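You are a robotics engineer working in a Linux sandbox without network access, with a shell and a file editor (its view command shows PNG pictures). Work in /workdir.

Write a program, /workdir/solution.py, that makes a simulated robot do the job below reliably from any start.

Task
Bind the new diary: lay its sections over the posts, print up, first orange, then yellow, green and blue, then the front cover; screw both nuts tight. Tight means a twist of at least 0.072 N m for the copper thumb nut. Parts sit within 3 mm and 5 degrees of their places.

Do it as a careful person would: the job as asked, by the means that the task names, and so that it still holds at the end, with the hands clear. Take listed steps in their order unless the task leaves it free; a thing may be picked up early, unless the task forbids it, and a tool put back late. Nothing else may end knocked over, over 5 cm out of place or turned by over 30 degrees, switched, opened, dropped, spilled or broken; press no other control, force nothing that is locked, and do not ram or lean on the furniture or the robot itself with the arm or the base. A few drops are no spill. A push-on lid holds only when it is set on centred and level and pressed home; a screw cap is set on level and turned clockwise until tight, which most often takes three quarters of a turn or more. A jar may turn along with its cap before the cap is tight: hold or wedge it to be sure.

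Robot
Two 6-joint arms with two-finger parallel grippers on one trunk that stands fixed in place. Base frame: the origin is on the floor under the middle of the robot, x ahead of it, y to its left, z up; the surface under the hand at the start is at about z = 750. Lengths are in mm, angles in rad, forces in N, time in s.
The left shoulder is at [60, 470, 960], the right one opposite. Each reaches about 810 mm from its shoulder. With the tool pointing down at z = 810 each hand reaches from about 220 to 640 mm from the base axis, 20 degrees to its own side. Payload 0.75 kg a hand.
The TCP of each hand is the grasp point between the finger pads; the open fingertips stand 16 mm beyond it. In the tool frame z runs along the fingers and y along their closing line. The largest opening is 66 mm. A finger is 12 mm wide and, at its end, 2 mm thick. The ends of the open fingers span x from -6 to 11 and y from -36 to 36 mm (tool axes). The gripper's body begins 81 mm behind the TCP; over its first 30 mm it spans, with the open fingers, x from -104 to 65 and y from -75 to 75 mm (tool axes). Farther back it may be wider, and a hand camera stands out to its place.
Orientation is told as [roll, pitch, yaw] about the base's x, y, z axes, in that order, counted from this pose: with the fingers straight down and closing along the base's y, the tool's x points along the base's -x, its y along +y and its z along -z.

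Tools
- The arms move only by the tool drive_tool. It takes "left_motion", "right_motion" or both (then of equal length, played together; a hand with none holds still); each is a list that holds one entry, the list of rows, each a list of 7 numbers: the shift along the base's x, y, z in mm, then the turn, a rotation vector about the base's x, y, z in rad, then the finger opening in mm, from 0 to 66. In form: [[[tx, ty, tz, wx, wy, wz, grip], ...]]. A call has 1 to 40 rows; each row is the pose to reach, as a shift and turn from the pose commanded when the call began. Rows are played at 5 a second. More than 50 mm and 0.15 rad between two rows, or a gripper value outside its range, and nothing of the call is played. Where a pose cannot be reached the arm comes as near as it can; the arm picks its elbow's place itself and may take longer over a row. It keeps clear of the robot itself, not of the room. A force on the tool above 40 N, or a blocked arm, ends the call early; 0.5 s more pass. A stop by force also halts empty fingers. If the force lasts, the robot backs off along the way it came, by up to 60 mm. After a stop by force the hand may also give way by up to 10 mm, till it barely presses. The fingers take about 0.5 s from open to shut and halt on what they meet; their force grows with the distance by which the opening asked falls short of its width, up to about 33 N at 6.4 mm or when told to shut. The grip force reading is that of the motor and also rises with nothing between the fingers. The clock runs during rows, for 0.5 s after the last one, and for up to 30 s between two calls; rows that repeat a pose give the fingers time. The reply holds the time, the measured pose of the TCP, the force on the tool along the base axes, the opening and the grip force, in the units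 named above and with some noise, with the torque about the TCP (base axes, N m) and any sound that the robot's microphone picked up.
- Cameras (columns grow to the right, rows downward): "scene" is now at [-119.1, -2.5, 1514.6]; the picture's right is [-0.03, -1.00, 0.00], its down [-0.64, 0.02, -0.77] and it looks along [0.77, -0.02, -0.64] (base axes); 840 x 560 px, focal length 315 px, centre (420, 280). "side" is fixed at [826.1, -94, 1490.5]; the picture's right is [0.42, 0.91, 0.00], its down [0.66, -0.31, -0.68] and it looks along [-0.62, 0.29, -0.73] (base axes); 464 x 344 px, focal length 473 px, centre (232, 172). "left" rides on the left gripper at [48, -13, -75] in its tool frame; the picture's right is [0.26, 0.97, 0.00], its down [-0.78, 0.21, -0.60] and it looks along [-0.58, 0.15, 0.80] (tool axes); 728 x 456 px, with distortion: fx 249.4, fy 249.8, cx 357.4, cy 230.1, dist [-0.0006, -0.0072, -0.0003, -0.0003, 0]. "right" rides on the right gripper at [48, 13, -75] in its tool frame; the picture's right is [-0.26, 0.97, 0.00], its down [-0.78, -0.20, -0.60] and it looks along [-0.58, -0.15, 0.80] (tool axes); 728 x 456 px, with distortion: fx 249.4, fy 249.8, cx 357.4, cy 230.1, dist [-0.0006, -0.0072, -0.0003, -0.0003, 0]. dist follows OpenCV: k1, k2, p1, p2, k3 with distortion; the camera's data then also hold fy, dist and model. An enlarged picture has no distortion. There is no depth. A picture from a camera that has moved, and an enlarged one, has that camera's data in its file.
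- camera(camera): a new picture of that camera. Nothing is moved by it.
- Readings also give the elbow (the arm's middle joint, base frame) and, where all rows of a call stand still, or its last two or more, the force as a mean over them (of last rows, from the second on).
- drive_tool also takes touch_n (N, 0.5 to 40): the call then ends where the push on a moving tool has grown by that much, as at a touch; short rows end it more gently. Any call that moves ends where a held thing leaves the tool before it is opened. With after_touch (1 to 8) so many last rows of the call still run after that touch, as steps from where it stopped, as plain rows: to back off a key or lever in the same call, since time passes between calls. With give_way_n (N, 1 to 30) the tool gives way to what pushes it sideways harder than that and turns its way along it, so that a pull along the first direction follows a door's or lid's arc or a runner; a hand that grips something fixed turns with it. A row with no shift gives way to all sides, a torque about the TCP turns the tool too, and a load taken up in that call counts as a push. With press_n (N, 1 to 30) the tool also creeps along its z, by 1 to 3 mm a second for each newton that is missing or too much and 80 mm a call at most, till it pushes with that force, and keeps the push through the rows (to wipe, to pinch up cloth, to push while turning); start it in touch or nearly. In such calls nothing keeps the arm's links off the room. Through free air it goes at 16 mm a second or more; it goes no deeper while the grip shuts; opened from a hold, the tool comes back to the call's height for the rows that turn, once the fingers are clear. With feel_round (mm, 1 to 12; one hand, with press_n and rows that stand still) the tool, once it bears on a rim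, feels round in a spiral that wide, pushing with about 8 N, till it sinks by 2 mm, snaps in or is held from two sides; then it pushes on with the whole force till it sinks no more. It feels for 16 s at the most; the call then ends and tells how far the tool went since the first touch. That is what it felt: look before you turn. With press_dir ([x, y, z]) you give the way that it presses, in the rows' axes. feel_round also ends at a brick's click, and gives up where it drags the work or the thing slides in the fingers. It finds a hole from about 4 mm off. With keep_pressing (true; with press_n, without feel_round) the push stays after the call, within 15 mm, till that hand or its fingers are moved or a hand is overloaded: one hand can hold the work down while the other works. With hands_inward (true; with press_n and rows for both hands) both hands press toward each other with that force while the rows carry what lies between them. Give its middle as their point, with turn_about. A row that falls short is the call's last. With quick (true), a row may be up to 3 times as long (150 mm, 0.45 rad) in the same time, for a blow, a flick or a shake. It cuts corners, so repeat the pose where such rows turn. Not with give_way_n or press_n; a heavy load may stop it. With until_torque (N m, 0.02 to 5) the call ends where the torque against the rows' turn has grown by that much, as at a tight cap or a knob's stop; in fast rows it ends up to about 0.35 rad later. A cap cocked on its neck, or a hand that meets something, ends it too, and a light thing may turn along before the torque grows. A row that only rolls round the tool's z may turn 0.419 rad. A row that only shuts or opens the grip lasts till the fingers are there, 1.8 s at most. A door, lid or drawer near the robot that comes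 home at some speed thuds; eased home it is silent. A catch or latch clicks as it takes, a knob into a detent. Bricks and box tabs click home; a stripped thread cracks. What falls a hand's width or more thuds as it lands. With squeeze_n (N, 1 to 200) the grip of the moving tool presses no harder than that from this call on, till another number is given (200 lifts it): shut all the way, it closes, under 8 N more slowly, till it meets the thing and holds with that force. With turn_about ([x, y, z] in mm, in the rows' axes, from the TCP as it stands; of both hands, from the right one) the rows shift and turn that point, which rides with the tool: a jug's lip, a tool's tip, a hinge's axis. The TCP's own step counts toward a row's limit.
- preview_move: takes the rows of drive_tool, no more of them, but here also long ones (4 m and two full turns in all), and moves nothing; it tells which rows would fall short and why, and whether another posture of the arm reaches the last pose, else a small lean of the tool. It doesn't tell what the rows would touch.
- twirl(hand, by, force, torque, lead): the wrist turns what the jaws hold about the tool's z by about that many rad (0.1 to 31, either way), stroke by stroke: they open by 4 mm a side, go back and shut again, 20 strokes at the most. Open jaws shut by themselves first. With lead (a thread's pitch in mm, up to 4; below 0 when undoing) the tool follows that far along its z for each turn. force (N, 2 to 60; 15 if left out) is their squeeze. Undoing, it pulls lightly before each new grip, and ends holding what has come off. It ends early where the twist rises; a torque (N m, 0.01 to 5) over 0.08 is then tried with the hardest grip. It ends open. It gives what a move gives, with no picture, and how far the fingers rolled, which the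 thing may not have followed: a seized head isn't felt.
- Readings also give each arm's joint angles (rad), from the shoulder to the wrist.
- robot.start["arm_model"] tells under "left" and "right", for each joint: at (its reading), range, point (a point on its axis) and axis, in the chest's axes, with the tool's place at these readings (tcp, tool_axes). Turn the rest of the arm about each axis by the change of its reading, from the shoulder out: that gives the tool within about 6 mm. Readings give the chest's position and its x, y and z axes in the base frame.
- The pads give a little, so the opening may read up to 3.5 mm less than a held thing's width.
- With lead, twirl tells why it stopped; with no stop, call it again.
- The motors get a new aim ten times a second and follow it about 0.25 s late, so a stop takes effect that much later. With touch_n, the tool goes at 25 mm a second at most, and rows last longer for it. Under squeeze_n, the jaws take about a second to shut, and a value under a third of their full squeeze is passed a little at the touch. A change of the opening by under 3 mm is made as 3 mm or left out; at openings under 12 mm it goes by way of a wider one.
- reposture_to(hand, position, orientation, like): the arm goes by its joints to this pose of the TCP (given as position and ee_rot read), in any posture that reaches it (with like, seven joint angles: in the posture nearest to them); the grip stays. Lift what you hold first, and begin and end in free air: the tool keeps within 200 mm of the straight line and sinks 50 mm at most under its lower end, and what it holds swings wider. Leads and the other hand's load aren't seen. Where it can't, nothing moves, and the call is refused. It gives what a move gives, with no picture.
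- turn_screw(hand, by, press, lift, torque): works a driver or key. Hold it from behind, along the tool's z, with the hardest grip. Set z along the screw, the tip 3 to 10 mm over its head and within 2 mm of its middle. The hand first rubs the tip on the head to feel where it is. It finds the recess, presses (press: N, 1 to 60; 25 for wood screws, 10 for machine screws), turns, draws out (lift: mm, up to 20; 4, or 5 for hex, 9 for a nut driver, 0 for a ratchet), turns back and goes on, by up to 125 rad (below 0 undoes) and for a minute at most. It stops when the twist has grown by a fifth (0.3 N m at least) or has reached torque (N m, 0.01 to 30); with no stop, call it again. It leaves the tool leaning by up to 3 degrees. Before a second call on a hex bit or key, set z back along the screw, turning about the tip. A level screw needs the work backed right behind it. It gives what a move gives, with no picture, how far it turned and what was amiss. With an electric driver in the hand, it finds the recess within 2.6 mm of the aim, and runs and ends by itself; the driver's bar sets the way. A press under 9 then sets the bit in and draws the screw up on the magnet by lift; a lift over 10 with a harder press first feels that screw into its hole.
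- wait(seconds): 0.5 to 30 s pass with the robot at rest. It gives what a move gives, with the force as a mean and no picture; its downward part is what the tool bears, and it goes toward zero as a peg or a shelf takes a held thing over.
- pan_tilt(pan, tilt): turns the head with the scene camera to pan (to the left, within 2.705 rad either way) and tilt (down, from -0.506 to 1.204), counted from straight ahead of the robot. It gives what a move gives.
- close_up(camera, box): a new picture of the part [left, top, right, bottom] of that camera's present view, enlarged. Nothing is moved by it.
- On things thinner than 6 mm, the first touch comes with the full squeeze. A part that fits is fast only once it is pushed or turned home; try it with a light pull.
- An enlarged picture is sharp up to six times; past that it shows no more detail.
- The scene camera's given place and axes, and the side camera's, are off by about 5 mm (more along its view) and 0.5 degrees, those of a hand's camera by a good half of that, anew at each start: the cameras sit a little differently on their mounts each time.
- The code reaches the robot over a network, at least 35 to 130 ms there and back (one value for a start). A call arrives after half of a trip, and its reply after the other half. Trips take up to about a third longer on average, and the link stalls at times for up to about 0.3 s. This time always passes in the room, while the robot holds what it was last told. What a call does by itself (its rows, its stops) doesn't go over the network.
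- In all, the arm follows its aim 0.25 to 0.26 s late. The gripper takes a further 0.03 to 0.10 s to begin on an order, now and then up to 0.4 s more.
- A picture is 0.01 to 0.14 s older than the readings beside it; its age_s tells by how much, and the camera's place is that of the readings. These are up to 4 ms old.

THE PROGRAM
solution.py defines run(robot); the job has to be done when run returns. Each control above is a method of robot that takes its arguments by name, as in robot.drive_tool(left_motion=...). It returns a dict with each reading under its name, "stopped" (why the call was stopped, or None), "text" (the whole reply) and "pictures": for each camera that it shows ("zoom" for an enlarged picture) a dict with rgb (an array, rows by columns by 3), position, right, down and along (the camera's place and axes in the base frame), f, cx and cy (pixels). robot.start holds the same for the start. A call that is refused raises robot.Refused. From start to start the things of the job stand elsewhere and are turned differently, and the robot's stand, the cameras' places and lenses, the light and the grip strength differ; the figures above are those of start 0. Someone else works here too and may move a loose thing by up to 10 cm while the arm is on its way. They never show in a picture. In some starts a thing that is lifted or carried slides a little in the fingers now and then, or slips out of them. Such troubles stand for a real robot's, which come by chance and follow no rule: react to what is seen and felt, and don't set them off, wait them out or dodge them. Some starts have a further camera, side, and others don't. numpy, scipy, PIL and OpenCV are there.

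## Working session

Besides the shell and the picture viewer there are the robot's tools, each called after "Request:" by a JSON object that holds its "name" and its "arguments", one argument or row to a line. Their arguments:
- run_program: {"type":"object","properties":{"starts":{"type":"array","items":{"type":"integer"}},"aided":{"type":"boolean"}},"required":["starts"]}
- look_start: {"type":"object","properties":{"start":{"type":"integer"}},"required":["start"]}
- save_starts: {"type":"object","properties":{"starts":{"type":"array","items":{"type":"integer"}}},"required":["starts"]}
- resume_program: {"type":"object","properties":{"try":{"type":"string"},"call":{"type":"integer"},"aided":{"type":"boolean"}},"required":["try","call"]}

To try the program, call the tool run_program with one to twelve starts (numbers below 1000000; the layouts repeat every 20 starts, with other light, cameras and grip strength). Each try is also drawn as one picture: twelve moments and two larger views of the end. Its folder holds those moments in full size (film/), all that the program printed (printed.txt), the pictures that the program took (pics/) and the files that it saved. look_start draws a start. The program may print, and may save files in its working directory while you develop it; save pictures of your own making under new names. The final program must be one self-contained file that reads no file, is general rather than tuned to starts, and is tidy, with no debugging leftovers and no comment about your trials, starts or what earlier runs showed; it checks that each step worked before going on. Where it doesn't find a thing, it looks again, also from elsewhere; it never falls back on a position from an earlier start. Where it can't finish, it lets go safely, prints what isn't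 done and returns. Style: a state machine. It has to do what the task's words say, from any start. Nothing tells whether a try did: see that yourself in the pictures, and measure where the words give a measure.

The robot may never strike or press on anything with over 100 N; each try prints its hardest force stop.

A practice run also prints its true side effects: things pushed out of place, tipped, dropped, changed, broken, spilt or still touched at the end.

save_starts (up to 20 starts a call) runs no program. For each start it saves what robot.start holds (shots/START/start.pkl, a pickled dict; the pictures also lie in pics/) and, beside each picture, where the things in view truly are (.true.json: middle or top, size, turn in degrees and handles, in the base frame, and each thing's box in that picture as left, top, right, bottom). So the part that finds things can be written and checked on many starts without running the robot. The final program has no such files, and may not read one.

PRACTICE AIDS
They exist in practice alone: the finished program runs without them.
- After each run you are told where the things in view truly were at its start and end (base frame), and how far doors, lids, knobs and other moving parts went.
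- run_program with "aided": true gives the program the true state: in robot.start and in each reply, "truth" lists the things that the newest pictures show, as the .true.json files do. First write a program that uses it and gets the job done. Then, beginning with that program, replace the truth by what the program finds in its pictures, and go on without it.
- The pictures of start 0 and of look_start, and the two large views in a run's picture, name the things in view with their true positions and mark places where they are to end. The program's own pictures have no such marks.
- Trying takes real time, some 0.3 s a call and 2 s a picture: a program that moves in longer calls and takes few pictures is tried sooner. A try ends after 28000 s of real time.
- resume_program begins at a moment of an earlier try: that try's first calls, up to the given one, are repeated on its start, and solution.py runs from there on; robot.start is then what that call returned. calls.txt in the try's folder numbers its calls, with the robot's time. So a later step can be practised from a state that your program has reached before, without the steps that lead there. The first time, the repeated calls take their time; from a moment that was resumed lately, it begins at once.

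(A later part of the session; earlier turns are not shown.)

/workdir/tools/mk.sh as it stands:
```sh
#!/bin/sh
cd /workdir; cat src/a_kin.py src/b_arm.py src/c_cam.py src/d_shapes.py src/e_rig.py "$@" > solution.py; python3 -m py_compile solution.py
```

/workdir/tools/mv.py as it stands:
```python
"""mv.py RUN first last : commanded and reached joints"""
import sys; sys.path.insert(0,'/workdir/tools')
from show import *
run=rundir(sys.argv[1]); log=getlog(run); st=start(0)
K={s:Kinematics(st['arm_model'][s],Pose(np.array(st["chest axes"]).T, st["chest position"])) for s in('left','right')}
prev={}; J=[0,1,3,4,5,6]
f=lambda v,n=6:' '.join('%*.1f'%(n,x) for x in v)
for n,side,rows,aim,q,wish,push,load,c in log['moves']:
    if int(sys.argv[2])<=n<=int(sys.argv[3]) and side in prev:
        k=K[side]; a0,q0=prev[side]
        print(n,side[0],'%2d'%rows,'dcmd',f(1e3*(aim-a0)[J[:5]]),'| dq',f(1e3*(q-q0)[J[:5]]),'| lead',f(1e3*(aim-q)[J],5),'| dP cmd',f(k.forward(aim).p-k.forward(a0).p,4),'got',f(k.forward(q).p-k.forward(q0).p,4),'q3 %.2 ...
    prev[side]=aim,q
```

```bash
cd /workdir && grep -v '^ *$' runs/051_start402/printed.txt | awk '/== \[958\]/{p=1} p' | grep -v -E "find_cradle|tumbled" | cut -c1-215; python3 tools/mv.py 051_start402 1086 1099 | cut -c1-170
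```

```text
== [958] pass_nut t=1869
   [969] sink right [1.02 1.06 9.06] calls 9 Fz 6.4
   [974] inspect (array([459., -99., 750.]), array([-0., -0.,  1.])) [([459.0, -99.0, 755.0], 15.0, 0), ([447.0, -152.0, 831.0], 35.0, 0)]
== [974] pick_nut t=1906
   [974] plan right [459.5 -99.  766.2] [ 0.  0. -1.] None nuts [[459.0, -99.0, 750.0]]
   fit147 sight_nut [977] q0.66 n31 d [-0.5 -1.6 -0. ] [-0.  0.  0.]
   [977] nut at [ 459.  -100.6  750.2] [([459.0, -99.0, 755.0], 15.0, 0), ([447.0, -152.0, 831.0], 35.0, 0)]
   [988] sink right [0.05 0.7  9.07] calls 10 Fz 6.8
   [989] grasp right 18.7 33.0
== [991] set_nut t=1942
   fit148 sight_post [995] q0.70 n11 d [ 0.1 -0.4 -0. ] [0. 0. 0.]
   fit149 sight_post [995] q0.70 n11 d [ 0.1 -0.4 -0. ] [0. 0. 0.]
   fit150 sight_post [995] q0.68 n40 d [-0.4  0.  -1.6] [ 0. -0. -0.]
   [996] post True believed [ 364.9 -152.7  871.3] [([366.0, -152.0, 871.0], 0, [865.0, 876.0]), ([447.0, -152.0, 831.0], 0, [826.0, 837.0])] ([407.0, -193.0, 824.0], -90.0, 0, [823.0, 826.0]) 18.7
   [997] settle right [-0.43 -0.54  0.35] calls 0 Fz 2.6
   [1007] sink right [0.81 0.91 5.48] calls 10 Fz 7.9
   [1014] settle right [-0.33 -1.03  0.86] calls 4 Fz -4.3
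   [1034] sink right [0.46 0.29 5.1 ] calls 20 Fz 9.5
   [1034] felt True
   [1035] felt believed [ 367.  -151.8  835.3] [([366.0, -151.0, 836.0], 0, [830.0, 841.0]), ([446.0, -151.0, 831.0], 0, [826.0, 837.0])] ([406.0, -193.0, 824.0], -90.0, 0, [823.0, 826.0]) 18.7
== [1037] try_nut t=2014
   fit151 sight_post [1040] q0.64 n10 d [-0.1  1.1 -0. ] [0. 0. 0.]
   fit152 sight_post [1040] q0.67 n11 d [-0.2  1.1 -0. ] [0. 0. 0.]
   fit153 sight_post [1040] q0.54 n28 d [-1.1 -0.2  1.8] [ 0. -0. -0.]
   [1041] post True believed [ 365.5 -152.5  875.9] [([366.0, -151.0, 874.0], 0, [869.0, 880.0]), ([447.0, -151.0, 831.0], 0, [826.0, 837.0])] ([406.0, -193.0, 824.0], -91.0, 0, [823.0, 826.0]) 18.7
TRY_NUT: the nut does not go onto the post
== [1041] recover t=2019
   [1046] cradle [ 406.2 -193.5  803.2] -1.0 ([406.0, -193.0, 816.0], -91.0, 0, [800.0, 832.0])
== [1046] set_nut t=2032
   fit157 sight_post [1050] q0.83 n14 d [-0.7 -0.8 -0. ] [0. 0. 0.]
   fit158 sight_post [1050] q0.82 n13 d [-0.7 -0.7 -0. ] [0. 0. 0.]
   fit159 sight_post [1050] q0.58 n33 d [-0.2  0.  -0.2] [ 0.  0. -0.]
   [1051] post True believed [ 364.6 -150.8  873. ] [([365.0, -150.0, 871.0], 1, [865.0, 877.0]), ([447.0, -151.0, 831.0], 0, [826.0, 837.0])] ([406.0, -193.0, 824.0], -91.0, 0, [823.0, 826.0]) 18.7
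   [1052] settle right [-0.77 -0.89  0.5 ] calls 0 Fz 2.7
   [1061] sink right [1.21 1.16 6.45] calls 9 Fz 8.4
   [1065] settle right [-0.05 -0.88 -0.04] calls 1 Fz 0.7
   [1075] sink right [0.32 0.36 5.75] calls 10 Fz 8.4
   [1075] felt True
   [1076] felt believed [ 366.7 -150.6  836.9] [([367.0, -149.0, 836.0], 0, [830.0, 841.0]), ([447.0, -150.0, 831.0], 0, [826.0, 837.0])] ([407.0, -192.0, 824.0], -91.0, 0, [823.0, 826.0]) 18.7
== [1078] try_nut t=2082
   fit160 sight_post [1081] q0.63 n10 d [ 0.8  0.7 -0. ] [0. 0. 0.]
   fit161 sight_post [1081] q0.63 n10 d [ 0.9  0.7 -0. ] [0. 0. 0.]
   fit162 sight_post [1081] q0.61 n36 d [-0.2 -0.  -0.1] [ 0. -0.  0.]
   [1082] post True believed [ 366.9 -150.8  873.4] [([368.0, -149.0, 872.0], 0, [867.0, 878.0]), ([447.0, -150.0, 831.0], 0, [826.0, 837.0])] ([407.0, -192.0, 824.0], -91.0, 0, [823.0, 826.0]) 18.7
TRY_NUT: the nut does not go onto the post
== [1082] recover t=2086
   [1087] cradle [ 406.2 -193.2  803.2] -0.9 ([407.0, -193.0, 816.0], -91.0, 0, [800.0, 832.0])
== [1087] pass_nut t=2099
   [1098] sink right [ 0.6   1.07 14.19] calls 9 Fz 6.5
PASS_NUT: the right hand does not come down on the desk
== [1098] recover t=2123
   [1103] cradle [ 406.1 -193.3  803.2] -0.9 ([407.0, -193.0, 816.0], -91.0, 0, [800.0, 832.0])
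== [1103] pass_nut t=2135
   [1115] sink right [ 0.22 -0.16 14.33] calls 10 Fz 7.4
PASS_NUT: the right hand does not come down on the desk
== [1115] finish t=2160
Not done: the near nut is not on its post.
   [1124] end believed [ 272.8 -438.6 1018.9] [([459.0, -102.0, 755.0], 0, [750.0, 761.0]), ([447.0, -150.0, 831.0], 0, [826.0, 837.0])] ([407.0, -192.0, 824.0], -91.0, 0, [823.0, 826.0]) 28.4
   memory 191 cpu 47 real 1332
1086 r 42 dcmd -662.1 -857.7  613.5   -0.0  249.7 | dq -663.4 -877.8  597.6    1.4  252.4 | lead   2.0  -7.4  -6.3  -1.6   2.4  10.9 | dP cmd -102.4 -294.6 102.8 got -98.
1088 r 24 dcmd  610.6 1230.7 -1224.3   -0.8  -12.3 | dq  606.8 1228.2 -1205.5   -4.2  -14.8 | lead   5.8  -4.9 -25.1   1.8   4.9   2.4 | dP cmd 190.1 344.3 -109.2 got 189
1089 r 16 dcmd   -2.4  161.8  193.9   -0.1 -342.1 | dq    1.4  163.5  175.5    0.8 -335.5 | lead   2.1  -6.6  -6.8   0.8  -1.6   1.6 | dP cmd -0.5 -2.7 -144.8 got -1.2 -0
1090 r  1 dcmd    0.8    4.7  -18.3   -0.0    0.0 | dq   -1.0    6.7  -13.3    2.3    3.1 | lead   3.8  -8.6 -11.8  -1.5  -4.7   3.5 | dP cmd  3.4  3.8  2.5 got  1.9  1.6
1091 r  1 dcmd    1.2  -12.0   17.2    0.0   -0.0 | dq    1.6   -4.3   10.8   -2.3  -12.9 | lead   3.5 -16.3  -5.4   0.9   8.2   1.0 | dP cmd -2.9 -1.8  1.8 got -0.4  0.2
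1092 r  1 dcmd   -0.8    0.1    3.1   -0.0   -0.0 | dq    0.1   -0.8    1.6    0.0   -0.8 | lead   2.6 -15.4  -4.0   0.8   9.0   0.9 | dP cmd -0.4 -1.0 -0.9 got -0.2 -0.1
1093 r  1 dcmd   -1.0   12.2    1.6    0.0   -0.0 | dq    0.1   -3.0    6.4    0.1    3.7 | lead   1.5  -0.1  -8.7   0.8   5.2   0.9 | dP cmd -1.6 -2.3 -7.1 got -1.7 -1.5
1094 r  1 dcmd   -1.2    4.6  -18.7   -0.0    0.0 | dq    0.4   10.3  -17.8   -0.0   10.3 | lead  -0.0  -5.9  -9.6   0.8  -5.0   0.4 | dP cmd  4.3  3.1  2.6 got  1.2  1.4
1095 r  1 dcmd   -2.1    3.1   -0.3   -0.0    0.0 | dq   -0.3    0.8   -1.6    0.8   -1.3 | lead  -1.8  -3.6  -8.3   0.1  -3.7   1.0 | dP cmd  0.5 -1.2 -1.6 got  0.5  0.4
1096 r  1 dcmd   -1.9    0.4   11.9    0.0   -0.0 | dq    0.3   -1.1    2.1   -0.8   -3.2 | lead  -4.0  -2.2   1.4   0.8  -0.5   0.5 | dP cmd -2.2 -3.4 -3.5 got  0.1  0.1
1097 r  1 dcmd   -2.0   -4.4    7.7    0.0   -0.0 | dq    0.0    0.0    0.0    0.0    0.0 | lead  -6.0  -6.6   9.1   0.8  -0.5   0.5 | dP cmd -0.5 -1.9  0.3 got  0.0  0.0
1098 r  1 dcmd   -2.0   -3.0    3.5   -0.0    0.0 | dq   -0.6   -4.1    7.9    1.6   -8.1 | lead  -7.4  -5.5   4.6  -0.7   7.6   1.9 | dP cmd  0.3 -1.2  0.7 got -0.1 -0.2
1099 l  3 dcmd    0.0    0.0    0.0    0.0    0.0 | dq    0.0    0.0    0.0    0.0    0.0 | lead  -5.5  -2.9 -12.0   1.4   0.6  -5.4 | dP cmd  0.0  0.0  0.0 got  0.0  0.0
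```

```bash
cd /workdir && cp -r src tmp/keep/src_v9; tools/mk.sh src/f_job.py src/x_debug.py
```

```text
(no output)
```

Request:
{"name": "run_program", "arguments": {
  "starts": [410,411,412,413,414,415,416,417,418,419]
}}

```text
start 410: the program ran to its end; ended at 1467 s after 715 calls; force stops 0; side effects: none; picture: runs/053_start410/film.png
truly, at the start (base frame, mm): orange diary section middle [324.0, 89.0, 810.0], turned -88.0 degrees; yellow diary section middle [319.0, 203.0, 810.0], turned -88.0 degrees; green diary section middle [325.0, 51.0, 810.0], turned -88.0 degrees; blue diary section middle [320.0, 165.0, 810.0], turned -88.0 degrees; front cover middle [322.0, 127.0, 812.0], turned 92.0 degrees; copper thumb nut middle [461.0, -18.0, 755.0], turned 153.0 degrees; copper thumb nut middle [276.0, -29.0, 755.0], turned 149.0 degrees; letter sorter middle [322.0, 127.0, 770.0], turned -88.0 degrees; back cover middle [355.0, -147.0, 816.0], turned -90.0 degrees; binding cradle middle [355.0, -146.0, 776.0], turned -90.0 degrees; red travel brush middle [327.0, 398.0, 811.0], turned -90.0 degrees; ink pad lid middle [534.0, 150.0, 765.0], turned to -0.0 degrees (shut 0.0, open 175.0); blue travel brush middle [383.0, 398.0, 811.0], turned -90.0 degrees; ink pad middle [535.0, 150.0, 756.0], turned -90.0 degrees; rubber stamp middle [560.0, 40.0, 781.0], turned -59.0 degrees; brush holder middle [355.0, 398.0, 753.0], turned -90.0 degrees
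truly, at the end (base frame, mm): orange diary section middle [348.0, -156.0, 805.0], turned -91.0 degrees; yellow diary section middle [348.0, -156.0, 810.0], turned -91.0 degrees; green diary section middle [348.0, -156.0, 815.0], turned -91.0 degrees; blue diary section middle [349.0, -156.0, 820.0], turned -91.0 degrees; front cover middle [349.0, -158.0, 824.0], turned -91.0 degrees; copper thumb nut middle [309.0, -116.0, 831.0], turned -31.0 degrees; copper thumb nut middle [389.0, -117.0, 831.0], turned 47.0 degrees; red travel brush middle [327.0, 398.0, 811.0], turned -90.0 degrees; blue travel brush middle [383.0, 398.0, 811.0], turned -90.0 degrees; brush holder middle [355.0, 398.0, 753.0], turned -90.0 degrees; mixing dish middle [335.0, 503.0, 748.0], turned -90.0 degrees; steel water pot middle [470.0, 463.0, 757.0], turned -90.0 degrees; water pot lid middle [470.0, 388.0, 745.0], turned -90.0 degrees; pencil middle [505.0, -420.0, 754.0], turned -87.0 degrees; back cover middle [348.0, -159.0, 816.0], turned -91.0 degrees; steel water pot middle [545.0, 463.0, 757.0], turned -90.0 degrees
truly, parts that move: ink pad lid turns from 0 (shut) to 175 (open) degrees: -0 at the start, -0 to -0 on the way, -0 at the end; paint tin lid turns from 0 (shut) to 115 (open) degrees: -0 at the start, -0 to -0 on the way, -0 at the end

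start 411: the program ran to its end; ended at 1734 s after 900 calls; force stops 0; side effects: none; picture: runs/053_start411/film.png
truly, at the start (base frame, mm): orange diary section middle [312.0, 67.0, 810.0], turned -92.0 degrees; yellow diary section middle [316.0, 181.0, 810.0], turned -92.0 degrees; green diary section middle [311.0, 29.0, 810.0], turned -92.0 degrees; blue diary section middle [315.0, 143.0, 810.0], turned -92.0 degrees; front cover middle [314.0, 105.0, 812.0], turned 88.0 degrees; copper thumb nut middle [321.0, -34.0, 755.0], turned -41.0 degrees; copper thumb nut middle [250.0, -42.0, 755.0], turned 155.0 degrees; back cover middle [305.0, -147.0, 816.0], turned -90.0 degrees; binding cradle middle [305.0, -146.0, 776.0], turned -90.0 degrees; january card middle [474.0, -205.0, 750.0], turned -98.0 degrees; letter sorter middle [314.0, 105.0, 770.0], turned -92.0 degrees; swatch card middle [482.0, -75.0, 750.0], turned -79.0 degrees; ink pad lid middle [484.0, 150.0, 765.0], turned to -0.0 degrees (shut 0.0, open 175.0); ink pad middle [485.0, 150.0, 756.0], turned -90.0 degrees; rubber stamp middle [510.0, 40.0, 781.0], turned -59.0 degrees; pencil middle [455.0, -420.0, 754.0], turned -87.0 degrees
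truly, at the end (base frame, mm): orange diary section middle [306.0, -148.0, 805.0], turned -92.0 degrees; yellow diary section middle [306.0, -149.0, 810.0], turned -92.0 degrees; green diary section middle [306.0, -148.0, 815.0], turned -92.0 degrees; blue diary section middle [306.0, -148.0, 820.0], turned -92.0 degrees; front cover middle [306.0, -150.0, 824.0], turned -91.0 degrees; copper thumb nut middle [266.0, -107.0, 836.0], turned -120.0 degrees; copper thumb nut middle [346.0, -109.0, 831.0], turned 69.0 degrees; red travel brush middle [277.0, 398.0, 811.0], turned -90.0 degrees; blue travel brush middle [333.0, 398.0, 811.0], turned -90.0 degrees; brush holder middle [305.0, 398.0, 753.0], turned -90.0 degrees; mixing dish middle [285.0, 503.0, 748.0], turned -90.0 degrees; steel water pot middle [420.0, 463.0, 757.0], turned -90.0 degrees; water pot lid middle [420.0, 388.0, 745.0], turned -90.0 degrees; pencil middle [455.0, -420.0, 754.0], turned -87.0 degrees; steel water pot middle [495.0, 463.0, 757.0], turned -90.0 degrees; water pot lid middle [495.0, 388.0, 745.0], turned -90.0 degrees
truly, parts that move: ink pad lid turns from 0 (shut) to 175 (open) degrees: -0 at the start, -0 to -0 on the way, -0 at the end; paint tin lid turns from 0 (shut) to 115 (open) degrees: -0 at the start, -0 to -0 on the way, -0 at the end; heat tool switch slides from 0 (shut) to 10 (open) mm: 0 at the start, 0 to 0 on the way, 0 at the end

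start 412: the program ran to its end; ended at 1418 s after 682 calls; force stops 0; side effects: none; picture: runs/053_start412/film.png
truly, at the start (base frame, mm): orange diary section middle [374.0, 134.0, 810.0], turned -98.0 degrees; yellow diary section middle [391.0, 247.0, 810.0], turned -98.0 degrees; green diary section middle [369.0, 97.0, 810.0], turned -98.0 degrees; blue diary section middle [385.0, 209.0, 810.0], turned -98.0 degrees; front cover middle [380.0, 172.0, 812.0], turned 82.0 degrees; copper thumb nut middle [248.0, 35.0, 755.0], turned 158.0 degrees; copper thumb nut middle [377.0, 11.0, 755.0], turned -179.0 degrees; back cover middle [355.0, -97.0, 816.0], turned -90.0 degrees; binding cradle middle [355.0, -96.0, 776.0], turned -90.0 degrees; swatch card middle [532.0, -25.0, 750.0], turned -79.0 degrees; january card middle [524.0, -155.0, 750.0], turned -98.0 degrees; letter sorter middle [380.0, 172.0, 770.0], turned -98.0 degrees; rubber stamp middle [560.0, 90.0, 781.0], turned -59.0 degrees; ink pad lid middle [534.0, 200.0, 765.0], turned to -0.0 degrees (shut 0.0, open 175.0); ink pad middle [535.0, 200.0, 756.0], turned -90.0 degrees; paint tin lid middle [679.0, -10.0, 766.0], turned to -0.0 degrees (shut 0.0, open 115.0)
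truly, at the end (base frame, mm): orange diary section middle [354.0, -102.0, 805.0], turned -93.0 degrees; yellow diary section middle [354.0, -102.0, 810.0], turned -93.0 degrees; green diary section middle [354.0, -102.0, 815.0], turned -93.0 degrees; blue diary section middle [354.0, -102.0, 820.0], turned -93.0 degrees; front cover middle [353.0, -104.0, 824.0], turned -93.0 degrees; copper thumb nut middle [396.0, -64.0, 831.0], turned 148.0 degrees; copper thumb nut middle [316.0, -60.0, 831.0], turned 73.0 degrees; red travel brush middle [327.0, 448.0, 811.0], turned -90.0 degrees; blue travel brush middle [383.0, 448.0, 811.0], turned -90.0 degrees; brush holder middle [355.0, 448.0, 753.0], turned -90.0 degrees; mixing dish middle [335.0, 553.0, 748.0], turned -90.0 degrees; water pot lid middle [470.0, 438.0, 745.0], turned -90.0 degrees; steel water pot middle [470.0, 513.0, 757.0], turned -90.0 degrees; pencil middle [505.0, -370.0, 754.0], turned -87.0 degrees; letter sorter middle [380.0, 172.0, 770.0], turned -98.0 degrees; water pot lid middle [545.0, 438.0, 745.0], turned -90.0 degrees
truly, parts that move: ink pad lid turns from 0 (shut) to 175 (open) degrees: -0 at the start, -0 to -0 on the way, -0 at the end; paint tin lid turns from 0 (shut) to 115 (open) degrees: -0 at the start, -0 to -0 on the way, -0 at the end

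start 413: the program ran to its end; ended at 1442 s after 733 calls; force stops 0; side effects: none; picture: runs/053_start413/film.png
truly, at the start (base frame, mm): orange diary section middle [383.0, 14.0, 810.0], turned -89.0 degrees; yellow diary section middle [382.0, 128.0, 810.0], turned -89.0 degrees; green diary section middle [383.0, -24.0, 810.0], turned -89.0 degrees; blue diary section middle [382.0, 90.0, 810.0], turned -89.0 degrees; front cover middle [383.0, 52.0, 812.0], turned 91.0 degrees; copper thumb nut middle [352.0, -91.0, 755.0], turned 148.0 degrees; copper thumb nut middle [263.0, 81.0, 755.0], turned 116.0 degrees; back cover middle [355.0, -197.0, 816.0], turned -90.0 degrees; letter sorter middle [383.0, 52.0, 770.0], turned -89.0 degrees; binding cradle middle [355.0, -196.0, 776.0], turned -90.0 degrees; red travel brush middle [327.0, 348.0, 811.0], turned -90.0 degrees; ink pad lid middle [534.0, 100.0, 765.0], turned to -0.0 degrees (shut 0.0, open 175.0); blue travel brush middle [383.0, 348.0, 811.0], turned -90.0 degrees; ink pad middle [535.0, 100.0, 756.0], turned -90.0 degrees; brush holder middle [355.0, 348.0, 753.0], turned -90.0 degrees; rubber stamp middle [560.0, -10.0, 781.0], turned -59.0 degrees
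truly, at the end (base frame, mm): orange diary section middle [354.0, -194.0, 805.0], turned -90.0 degrees; yellow diary section middle [354.0, -194.0, 810.0], turned -90.0 degrees; green diary section middle [355.0, -194.0, 815.0], turned -90.0 degrees; blue diary section middle [354.0, -194.0, 820.0], turned -90.0 degrees; front cover middle [354.0, -196.0, 824.0], turned -90.0 degrees; copper thumb nut middle [394.0, -154.0, 831.0], turned 42.0 degrees; copper thumb nut middle [314.0, -154.0, 831.0], turned -155.0 degrees; red travel brush middle [327.0, 348.0, 811.0], turned -90.0 degrees; blue travel brush middle [383.0, 348.0, 811.0], turned -90.0 degrees; mixing dish middle [335.0, 453.0, 748.0], turned -90.0 degrees; brush holder middle [355.0, 348.0, 753.0], turned -90.0 degrees; steel water pot middle [470.0, 413.0, 757.0], turned -90.0 degrees; back cover middle [354.0, -197.0, 816.0], turned -90.0 degrees; water pot lid middle [470.0, 338.0, 745.0], turned -90.0 degrees; pencil middle [505.0, -470.0, 754.0], turned -87.0 degrees; binding cradle middle [354.0, -196.0, 776.0], turned -90.0 degrees
truly, parts that move: ink pad lid turns from 0 (shut) to 175 (open) degrees: -0 at the start, -0 to -0 on the way, -0 at the end; paint tin lid turns from 0 (shut) to 115 (open) degrees: -0 at the start, -0 to -0 on the way, -0 at the end

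start 414: the program ran to its end; ended at 1566 s after 816 calls; force stops 0; side effects: none; picture: runs/053_start414/film.png
truly, at the start (base frame, mm): orange diary section middle [376.0, 166.0, 810.0], turned -95.0 degrees; yellow diary section middle [387.0, 280.0, 810.0], turned -95.0 degrees; green diary section middle [372.0, 129.0, 810.0], turned -95.0 degrees; blue diary section middle [383.0, 242.0, 810.0], turned -95.0 degrees; front cover middle [379.0, 204.0, 812.0], turned 85.0 degrees; copper thumb nut middle [253.0, 156.0, 755.0], turned -149.0 degrees; copper thumb nut middle [311.0, 56.0, 755.0], turned -111.0 degrees; back cover middle [355.0, -47.0, 816.0], turned -90.0 degrees; binding cradle middle [355.0, -46.0, 776.0], turned -90.0 degrees; swatch card middle [532.0, 25.0, 750.0], turned -79.0 degrees; january card middle [524.0, -105.0, 750.0], turned -98.0 degrees; letter sorter middle [379.0, 204.0, 770.0], turned -95.0 degrees; rubber stamp middle [560.0, 140.0, 781.0], turned -59.0 degrees; ink pad lid middle [534.0, 250.0, 765.0], turned to -0.0 degrees (shut 0.0, open 175.0); paint tin lid middle [679.0, 40.0, 766.0], turned to -0.0 degrees (shut 0.0, open 115.0); ink pad middle [535.0, 250.0, 756.0], turned -90.0 degrees
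truly, at the end (base frame, mm): orange diary section middle [350.0, -53.0, 805.0], turned -89.0 degrees; yellow diary section middle [350.0, -53.0, 810.0], turned -89.0 degrees; green diary section middle [350.0, -54.0, 815.0], turned -89.0 degrees; blue diary section middle [350.0, -53.0, 820.0], turned -89.0 degrees; front cover middle [350.0, -55.0, 824.0], turned -89.0 degrees; copper thumb nut middle [310.0, -14.0, 831.0], turned 158.0 degrees; copper thumb nut middle [390.0, -13.0, 831.0], turned 167.0 degrees; red travel brush middle [327.0, 498.0, 811.0], turned -90.0 degrees; blue travel brush middle [383.0, 498.0, 811.0], turned -90.0 degrees; brush holder middle [355.0, 498.0, 753.0], turned -90.0 degrees; mixing dish middle [335.0, 603.0, 748.0], turned -90.0 degrees; water pot lid middle [470.0, 488.0, 745.0], turned -90.0 degrees; steel water pot middle [470.0, 563.0, 757.0], turned -90.0 degrees; letter sorter middle [379.0, 206.0, 770.0], turned -96.0 degrees; pencil middle [505.0, -320.0, 754.0], turned -87.0 degrees; water pot lid middle [545.0, 488.0, 745.0], turned -90.0 degrees
truly, parts that move: ink pad lid turns from 0 (shut) to 175 (open) degrees: -0 at the start, -0 to -0 on the way, -0 at the end; paint tin lid turns from 0 (shut) to 115 (open) degrees: -0 at the start, -0 to -0 on the way, -0 at the end

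start 415: the program ran to its end; ended at 1575 s after 783 calls; force stops 0; side effects: none; picture: runs/053_start415/film.png
truly, at the start (base frame, mm): orange diary section middle [416.0, 132.0, 810.0], turned -92.0 degrees; yellow diary section middle [419.0, 246.0, 810.0], turned -92.0 degrees; green diary section middle [415.0, 94.0, 810.0], turned -92.0 degrees; blue diary section middle [418.0, 208.0, 810.0], turned -92.0 degrees; front cover middle [417.0, 170.0, 812.0], turned 88.0 degrees; copper thumb nut middle [319.0, 28.0, 755.0], turned -155.0 degrees; copper thumb nut middle [312.0, 109.0, 755.0], turned -62.0 degrees; back cover middle [405.0, -97.0, 816.0], turned -90.0 degrees; binding cradle middle [405.0, -96.0, 776.0], turned -90.0 degrees; letter sorter middle [417.0, 170.0, 770.0], turned -92.0 degrees; red travel brush middle [377.0, 448.0, 811.0], turned -90.0 degrees; swatch card middle [582.0, -25.0, 750.0], turned -79.0 degrees; january card middle [574.0, -155.0, 750.0], turned -98.0 degrees; blue travel brush middle [433.0, 448.0, 811.0], turned -90.0 degrees; rubber stamp middle [610.0, 90.0, 781.0], turned -59.0 degrees; brush holder middle [405.0, 448.0, 753.0], turned -90.0 degrees
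truly, at the end (base frame, mm): orange diary section middle [404.0, -94.0, 805.0], turned -89.0 degrees; yellow diary section middle [404.0, -94.0, 810.0], turned -89.0 degrees; green diary section middle [404.0, -94.0, 815.0], turned -89.0 degrees; blue diary section middle [403.0, -94.0, 820.0], turned -89.0 degrees; front cover middle [403.0, -96.0, 824.0], turned -89.0 degrees; copper thumb nut middle [443.0, -53.0, 831.0], turned -7.0 degrees; copper thumb nut middle [363.0, -55.0, 831.0], turned -53.0 degrees; red travel brush middle [377.0, 448.0, 811.0], turned -90.0 degrees; blue travel brush middle [433.0, 448.0, 811.0], turned -90.0 degrees; brush holder middle [405.0, 448.0, 753.0], turned -90.0 degrees; mixing dish middle [385.0, 553.0, 748.0], turned -90.0 degrees; water pot lid middle [520.0, 438.0, 745.0], turned -90.0 degrees; steel water pot middle [520.0, 513.0, 757.0], turned -90.0 degrees; letter sorter middle [416.0, 172.0, 770.0], turned -92.0 degrees; pencil middle [555.0, -370.0, 754.0], turned -87.0 degrees; water pot lid middle [595.0, 438.0, 745.0], turned -90.0 degrees
truly, parts that move: ink pad lid turns from 0 (shut) to 175 (open) degrees: -0 at the start, -0 to -0 on the way, -0 at the end; paint tin lid turns from 0 (shut) to 115 (open) degrees: -0 at the start, -0 to -0 on the way, -0 at the end

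start 416: the program ran to its end; ended at 1890 s after 1017 calls; force stops 0; side effects: bind nut1 on the floor; picture: runs/053_start416/film.png
truly, at the start (base frame, mm): orange diary section middle [475.0, 74.0, 810.0], turned -84.0 degrees; yellow diary section middle [462.0, 188.0, 810.0], turned -84.0 degrees; green diary section middle [479.0, 37.0, 810.0], turned -84.0 degrees; blue diary section middle [466.0, 150.0, 810.0], turned -84.0 degrees; front cover middle [470.0, 112.0, 812.0], turned 96.0 degrees; copper thumb nut middle [364.0, 131.0, 755.0], turned -9.0 degrees; copper thumb nut middle [501.0, -46.0, 755.0], turned -24.0 degrees; back cover middle [455.0, -147.0, 816.0], turned -90.0 degrees; binding cradle middle [455.0, -146.0, 776.0], turned -90.0 degrees; letter sorter middle [470.0, 112.0, 770.0], turned -84.0 degrees; red travel brush middle [427.0, 398.0, 811.0], turned -90.0 degrees; blue travel brush middle [483.0, 398.0, 811.0], turned -90.0 degrees; january card middle [624.0, -205.0, 750.0], turned -98.0 degrees; swatch card middle [632.0, -75.0, 750.0], turned -79.0 degrees; ink pad lid middle [634.0, 150.0, 765.0], turned to -0.0 degrees (shut 0.0, open 175.0); brush holder middle [455.0, 398.0, 753.0], turned -90.0 degrees
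truly, at the end (base frame, mm): orange diary section middle [452.0, -147.0, 805.0], turned -90.0 degrees; yellow diary section middle [451.0, -148.0, 810.0], turned -91.0 degrees; green diary section middle [451.0, -148.0, 815.0], turned -91.0 degrees; blue diary section middle [451.0, -148.0, 820.0], turned -91.0 degrees; front cover middle [453.0, -150.0, 824.0], turned -90.0 degrees; copper thumb nut middle [493.0, -108.0, 831.0], turned 151.0 degrees; copper thumb nut middle [237.0, -409.0, 10.0], turned -82.0 degrees; red travel brush middle [427.0, 398.0, 811.0], turned -90.0 degrees; blue travel brush middle [483.0, 398.0, 811.0], turned -90.0 degrees; mixing dish middle [435.0, 503.0, 748.0], turned -90.0 degrees; brush holder middle [455.0, 398.0, 753.0], turned -90.0 degrees; steel water pot middle [570.0, 463.0, 757.0], turned -90.0 degrees; back cover middle [452.0, -150.0, 816.0], turned -90.0 degrees; water pot lid middle [570.0, 388.0, 745.0], turned -90.0 degrees; pencil middle [605.0, -420.0, 754.0], turned -87.0 degrees; binding cradle middle [453.0, -148.0, 776.0], turned -90.0 degrees
truly, parts that move: ink pad lid turns from 0 (shut) to 175 (open) degrees: -0 at the start, -0 to -0 on the way, -0 at the end; paint tin lid turns from 0 (shut) to 115 (open) degrees: -0 at the start, -0 to -0 on the way, -0 at the end; heat tool switch slides from 0 (shut) to 10 (open) mm: 0 at the start, 0 to 0 on the way, 0 at the end

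start 417: the program ran to its end; ended at 1799 s after 916 calls; force stops 0; side effects: none; picture: runs/053_start417/film.png
truly, at the start (base frame, mm): orange diary section middle [381.0, 30.0, 810.0], turned -110.0 degrees; yellow diary section middle [419.0, 137.0, 810.0], turned -110.0 degrees; green diary section middle [368.0, -6.0, 810.0], turned -110.0 degrees; blue diary section middle [407.0, 101.0, 810.0], turned -110.0 degrees; front cover middle [394.0, 66.0, 812.0], turned 70.0 degrees; copper thumb nut middle [495.0, -93.0, 755.0], turned 19.0 degrees; copper thumb nut middle [547.0, 12.0, 755.0], turned -107.0 degrees; letter sorter middle [394.0, 66.0, 770.0], turned -110.0 degrees; red travel brush middle [377.0, 348.0, 811.0], turned -90.0 degrees; blue travel brush middle [433.0, 348.0, 811.0], turned -90.0 degrees; back cover middle [405.0, -197.0, 816.0], turned -90.0 degrees; brush holder middle [405.0, 348.0, 753.0], turned -90.0 degrees; binding cradle middle [405.0, -196.0, 776.0], turned -90.0 degrees; ink pad lid middle [584.0, 100.0, 765.0], turned to -0.0 degrees (shut 0.0, open 175.0); ink pad middle [585.0, 100.0, 756.0], turned -90.0 degrees; water pot lid middle [520.0, 338.0, 745.0], turned -90.0 degrees
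truly, at the end (base frame, mm): orange diary section middle [405.0, -196.0, 805.0], turned -91.0 degrees; yellow diary section middle [405.0, -196.0, 810.0], turned -91.0 degrees; green diary section middle [405.0, -196.0, 815.0], turned -91.0 degrees; blue diary section middle [405.0, -196.0, 820.0], turned -91.0 degrees; front cover middle [405.0, -198.0, 824.0], turned -91.0 degrees; copper thumb nut middle [362.0, -572.0, 760.0], turned -99.0 degrees; copper thumb nut middle [445.0, -156.0, 831.0], turned 29.0 degrees; red travel brush middle [377.0, 348.0, 811.0], turned -90.0 degrees; blue travel brush middle [433.0, 348.0, 811.0], turned -90.0 degrees; mixing dish middle [385.0, 453.0, 748.0], turned -90.0 degrees; brush holder middle [405.0, 348.0, 753.0], turned -90.0 degrees; back cover middle [405.0, -198.0, 816.0], turned -91.0 degrees; steel water pot middle [520.0, 413.0, 757.0], turned -90.0 degrees; water pot lid middle [520.0, 338.0, 745.0], turned -90.0 degrees; binding cradle middle [405.0, -197.0, 776.0], turned -91.0 degrees; pencil middle [555.0, -470.0, 754.0], turned -87.0 degrees
truly, parts that move: ink pad lid turns from 0 (shut) to 175 (open) degrees: -0 at the start, -0 to -0 on the way, -0 at the end; paint tin lid turns from 0 (shut) to 115 (open) degrees: -0 at the start, -0 to -0 on the way, -0 at the end

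start 418: the program ran to its end; ended at 1556 s after 761 calls; force stops 0; side effects: none; picture: runs/053_start418/film.png
truly, at the start (base frame, mm): orange diary section middle [384.0, 78.0, 810.0], turned -82.0 degrees; yellow diary section middle [368.0, 191.0, 810.0], turned -82.0 degrees; green diary section middle [390.0, 41.0, 810.0], turned -82.0 degrees; blue diary section middle [374.0, 153.0, 810.0], turned -82.0 degrees; front cover middle [379.0, 116.0, 812.0], turned 98.0 degrees; copper thumb nut middle [333.0, -32.0, 755.0], turned -79.0 degrees; copper thumb nut middle [427.0, -31.0, 755.0], turned 4.0 degrees; back cover middle [355.0, -147.0, 816.0], turned -90.0 degrees; binding cradle middle [355.0, -146.0, 776.0], turned -90.0 degrees; letter sorter middle [379.0, 116.0, 770.0], turned -82.0 degrees; swatch card middle [532.0, -75.0, 750.0], turned -79.0 degrees; january card middle [524.0, -205.0, 750.0], turned -98.0 degrees; ink pad lid middle [534.0, 150.0, 765.0], turned to -0.0 degrees (shut 0.0, open 175.0); rubber stamp middle [560.0, 40.0, 781.0], turned -59.0 degrees; red travel brush middle [327.0, 398.0, 811.0], turned -90.0 degrees; ink pad middle [535.0, 150.0, 756.0], turned -90.0 degrees
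truly, at the end (base frame, mm): orange diary section middle [353.0, -149.0, 805.0], turned -90.0 degrees; yellow diary section middle [353.0, -150.0, 810.0], turned -90.0 degrees; green diary section middle [353.0, -149.0, 815.0], turned -90.0 degrees; blue diary section middle [354.0, -149.0, 820.0], turned -90.0 degrees; front cover middle [354.0, -151.0, 824.0], turned -90.0 degrees; copper thumb nut middle [394.0, -109.0, 831.0], turned 3.0 degrees; copper thumb nut middle [314.0, -109.0, 831.0], turned -121.0 degrees; red travel brush middle [327.0, 398.0, 811.0], turned -90.0 degrees; blue travel brush middle [383.0, 398.0, 811.0], turned -90.0 degrees; brush holder middle [355.0, 398.0, 753.0], turned -90.0 degrees; mixing dish middle [335.0, 503.0, 748.0], turned -90.0 degrees; steel water pot middle [470.0, 463.0, 757.0], turned -90.0 degrees; water pot lid middle [470.0, 388.0, 745.0], turned -90.0 degrees; pencil middle [505.0, -420.0, 754.0], turned -87.0 degrees; back cover middle [353.0, -152.0, 816.0], turned -90.0 degrees; steel water pot middle [545.0, 463.0, 757.0], turned -90.0 degrees
truly, parts that move: ink pad lid turns from 0 (shut) to 175 (open) degrees: -0 at the start, -0 to -0 on the way, -0 at the end; paint tin lid turns from 0 (shut) to 115 (open) degrees: -0 at the start, -0 to -0 on the way, -0 at the end

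start 419: the program ran to its end; ended at 1562 s after 769 calls; force stops 0; side effects: none; picture: runs/053_start419/film.png
truly, at the start (base frame, mm): orange diary section middle [346.0, 17.0, 810.0], turned -85.0 degrees; yellow diary section middle [337.0, 130.0, 810.0], turned -85.0 degrees; green diary section middle [349.0, -21.0, 810.0], turned -85.0 degrees; blue diary section middle [340.0, 92.0, 810.0], turned -85.0 degrees; front cover middle [343.0, 54.0, 812.0], turned 95.0 degrees; copper thumb nut middle [283.0, 183.0, 755.0], turned -25.0 degrees; copper thumb nut middle [396.0, 178.0, 755.0], turned -180.0 degrees; back cover middle [355.0, -147.0, 816.0], turned -90.0 degrees; binding cradle middle [355.0, -146.0, 776.0], turned -90.0 degrees; red travel brush middle [327.0, 398.0, 811.0], turned -90.0 degrees; blue travel brush middle [383.0, 398.0, 811.0], turned -90.0 degrees; letter sorter middle [343.0, 54.0, 770.0], turned -85.0 degrees; ink pad lid middle [534.0, 150.0, 765.0], turned to -0.0 degrees (shut 0.0, open 175.0); ink pad middle [535.0, 150.0, 756.0], turned -90.0 degrees; brush holder middle [355.0, 398.0, 753.0], turned -90.0 degrees; water pot lid middle [470.0, 388.0, 745.0], turned -90.0 degrees
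truly, at the end (base frame, mm): orange diary section middle [356.0, -146.0, 805.0], turned -90.0 degrees; yellow diary section middle [355.0, -146.0, 810.0], turned -90.0 degrees; green diary section middle [356.0, -146.0, 815.0], turned -90.0 degrees; blue diary section middle [356.0, -146.0, 820.0], turned -90.0 degrees; front cover middle [355.0, -148.0, 824.0], turned -90.0 degrees; copper thumb nut middle [395.0, -106.0, 831.0], turned -91.0 degrees; copper thumb nut middle [315.0, -106.0, 831.0], turned 122.0 degrees; red travel brush middle [327.0, 398.0, 811.0], turned -90.0 degrees; blue travel brush middle [383.0, 398.0, 811.0], turned -90.0 degrees; brush holder middle [355.0, 398.0, 753.0], turned -90.0 degrees; mixing dish middle [335.0, 503.0, 748.0], turned -90.0 degrees; steel water pot middle [470.0, 463.0, 757.0], turned -90.0 degrees; water pot lid middle [470.0, 388.0, 745.0], turned -90.0 degrees; pencil middle [505.0, -420.0, 754.0], turned -87.0 degrees; back cover middle [355.0, -148.0, 816.0], turned -90.0 degrees; steel water pot middle [545.0, 463.0, 757.0], turned -90.0 degrees
truly, parts that move: ink pad lid turns from 0 (shut) to 175 (open) degrees: -0 at the start, -0 to -0 on the way, -0 at the end; paint tin lid turns from 0 (shut) to 115 (open) degrees: -0 at the start, -0 to -0 on the way, -0 at the end
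```

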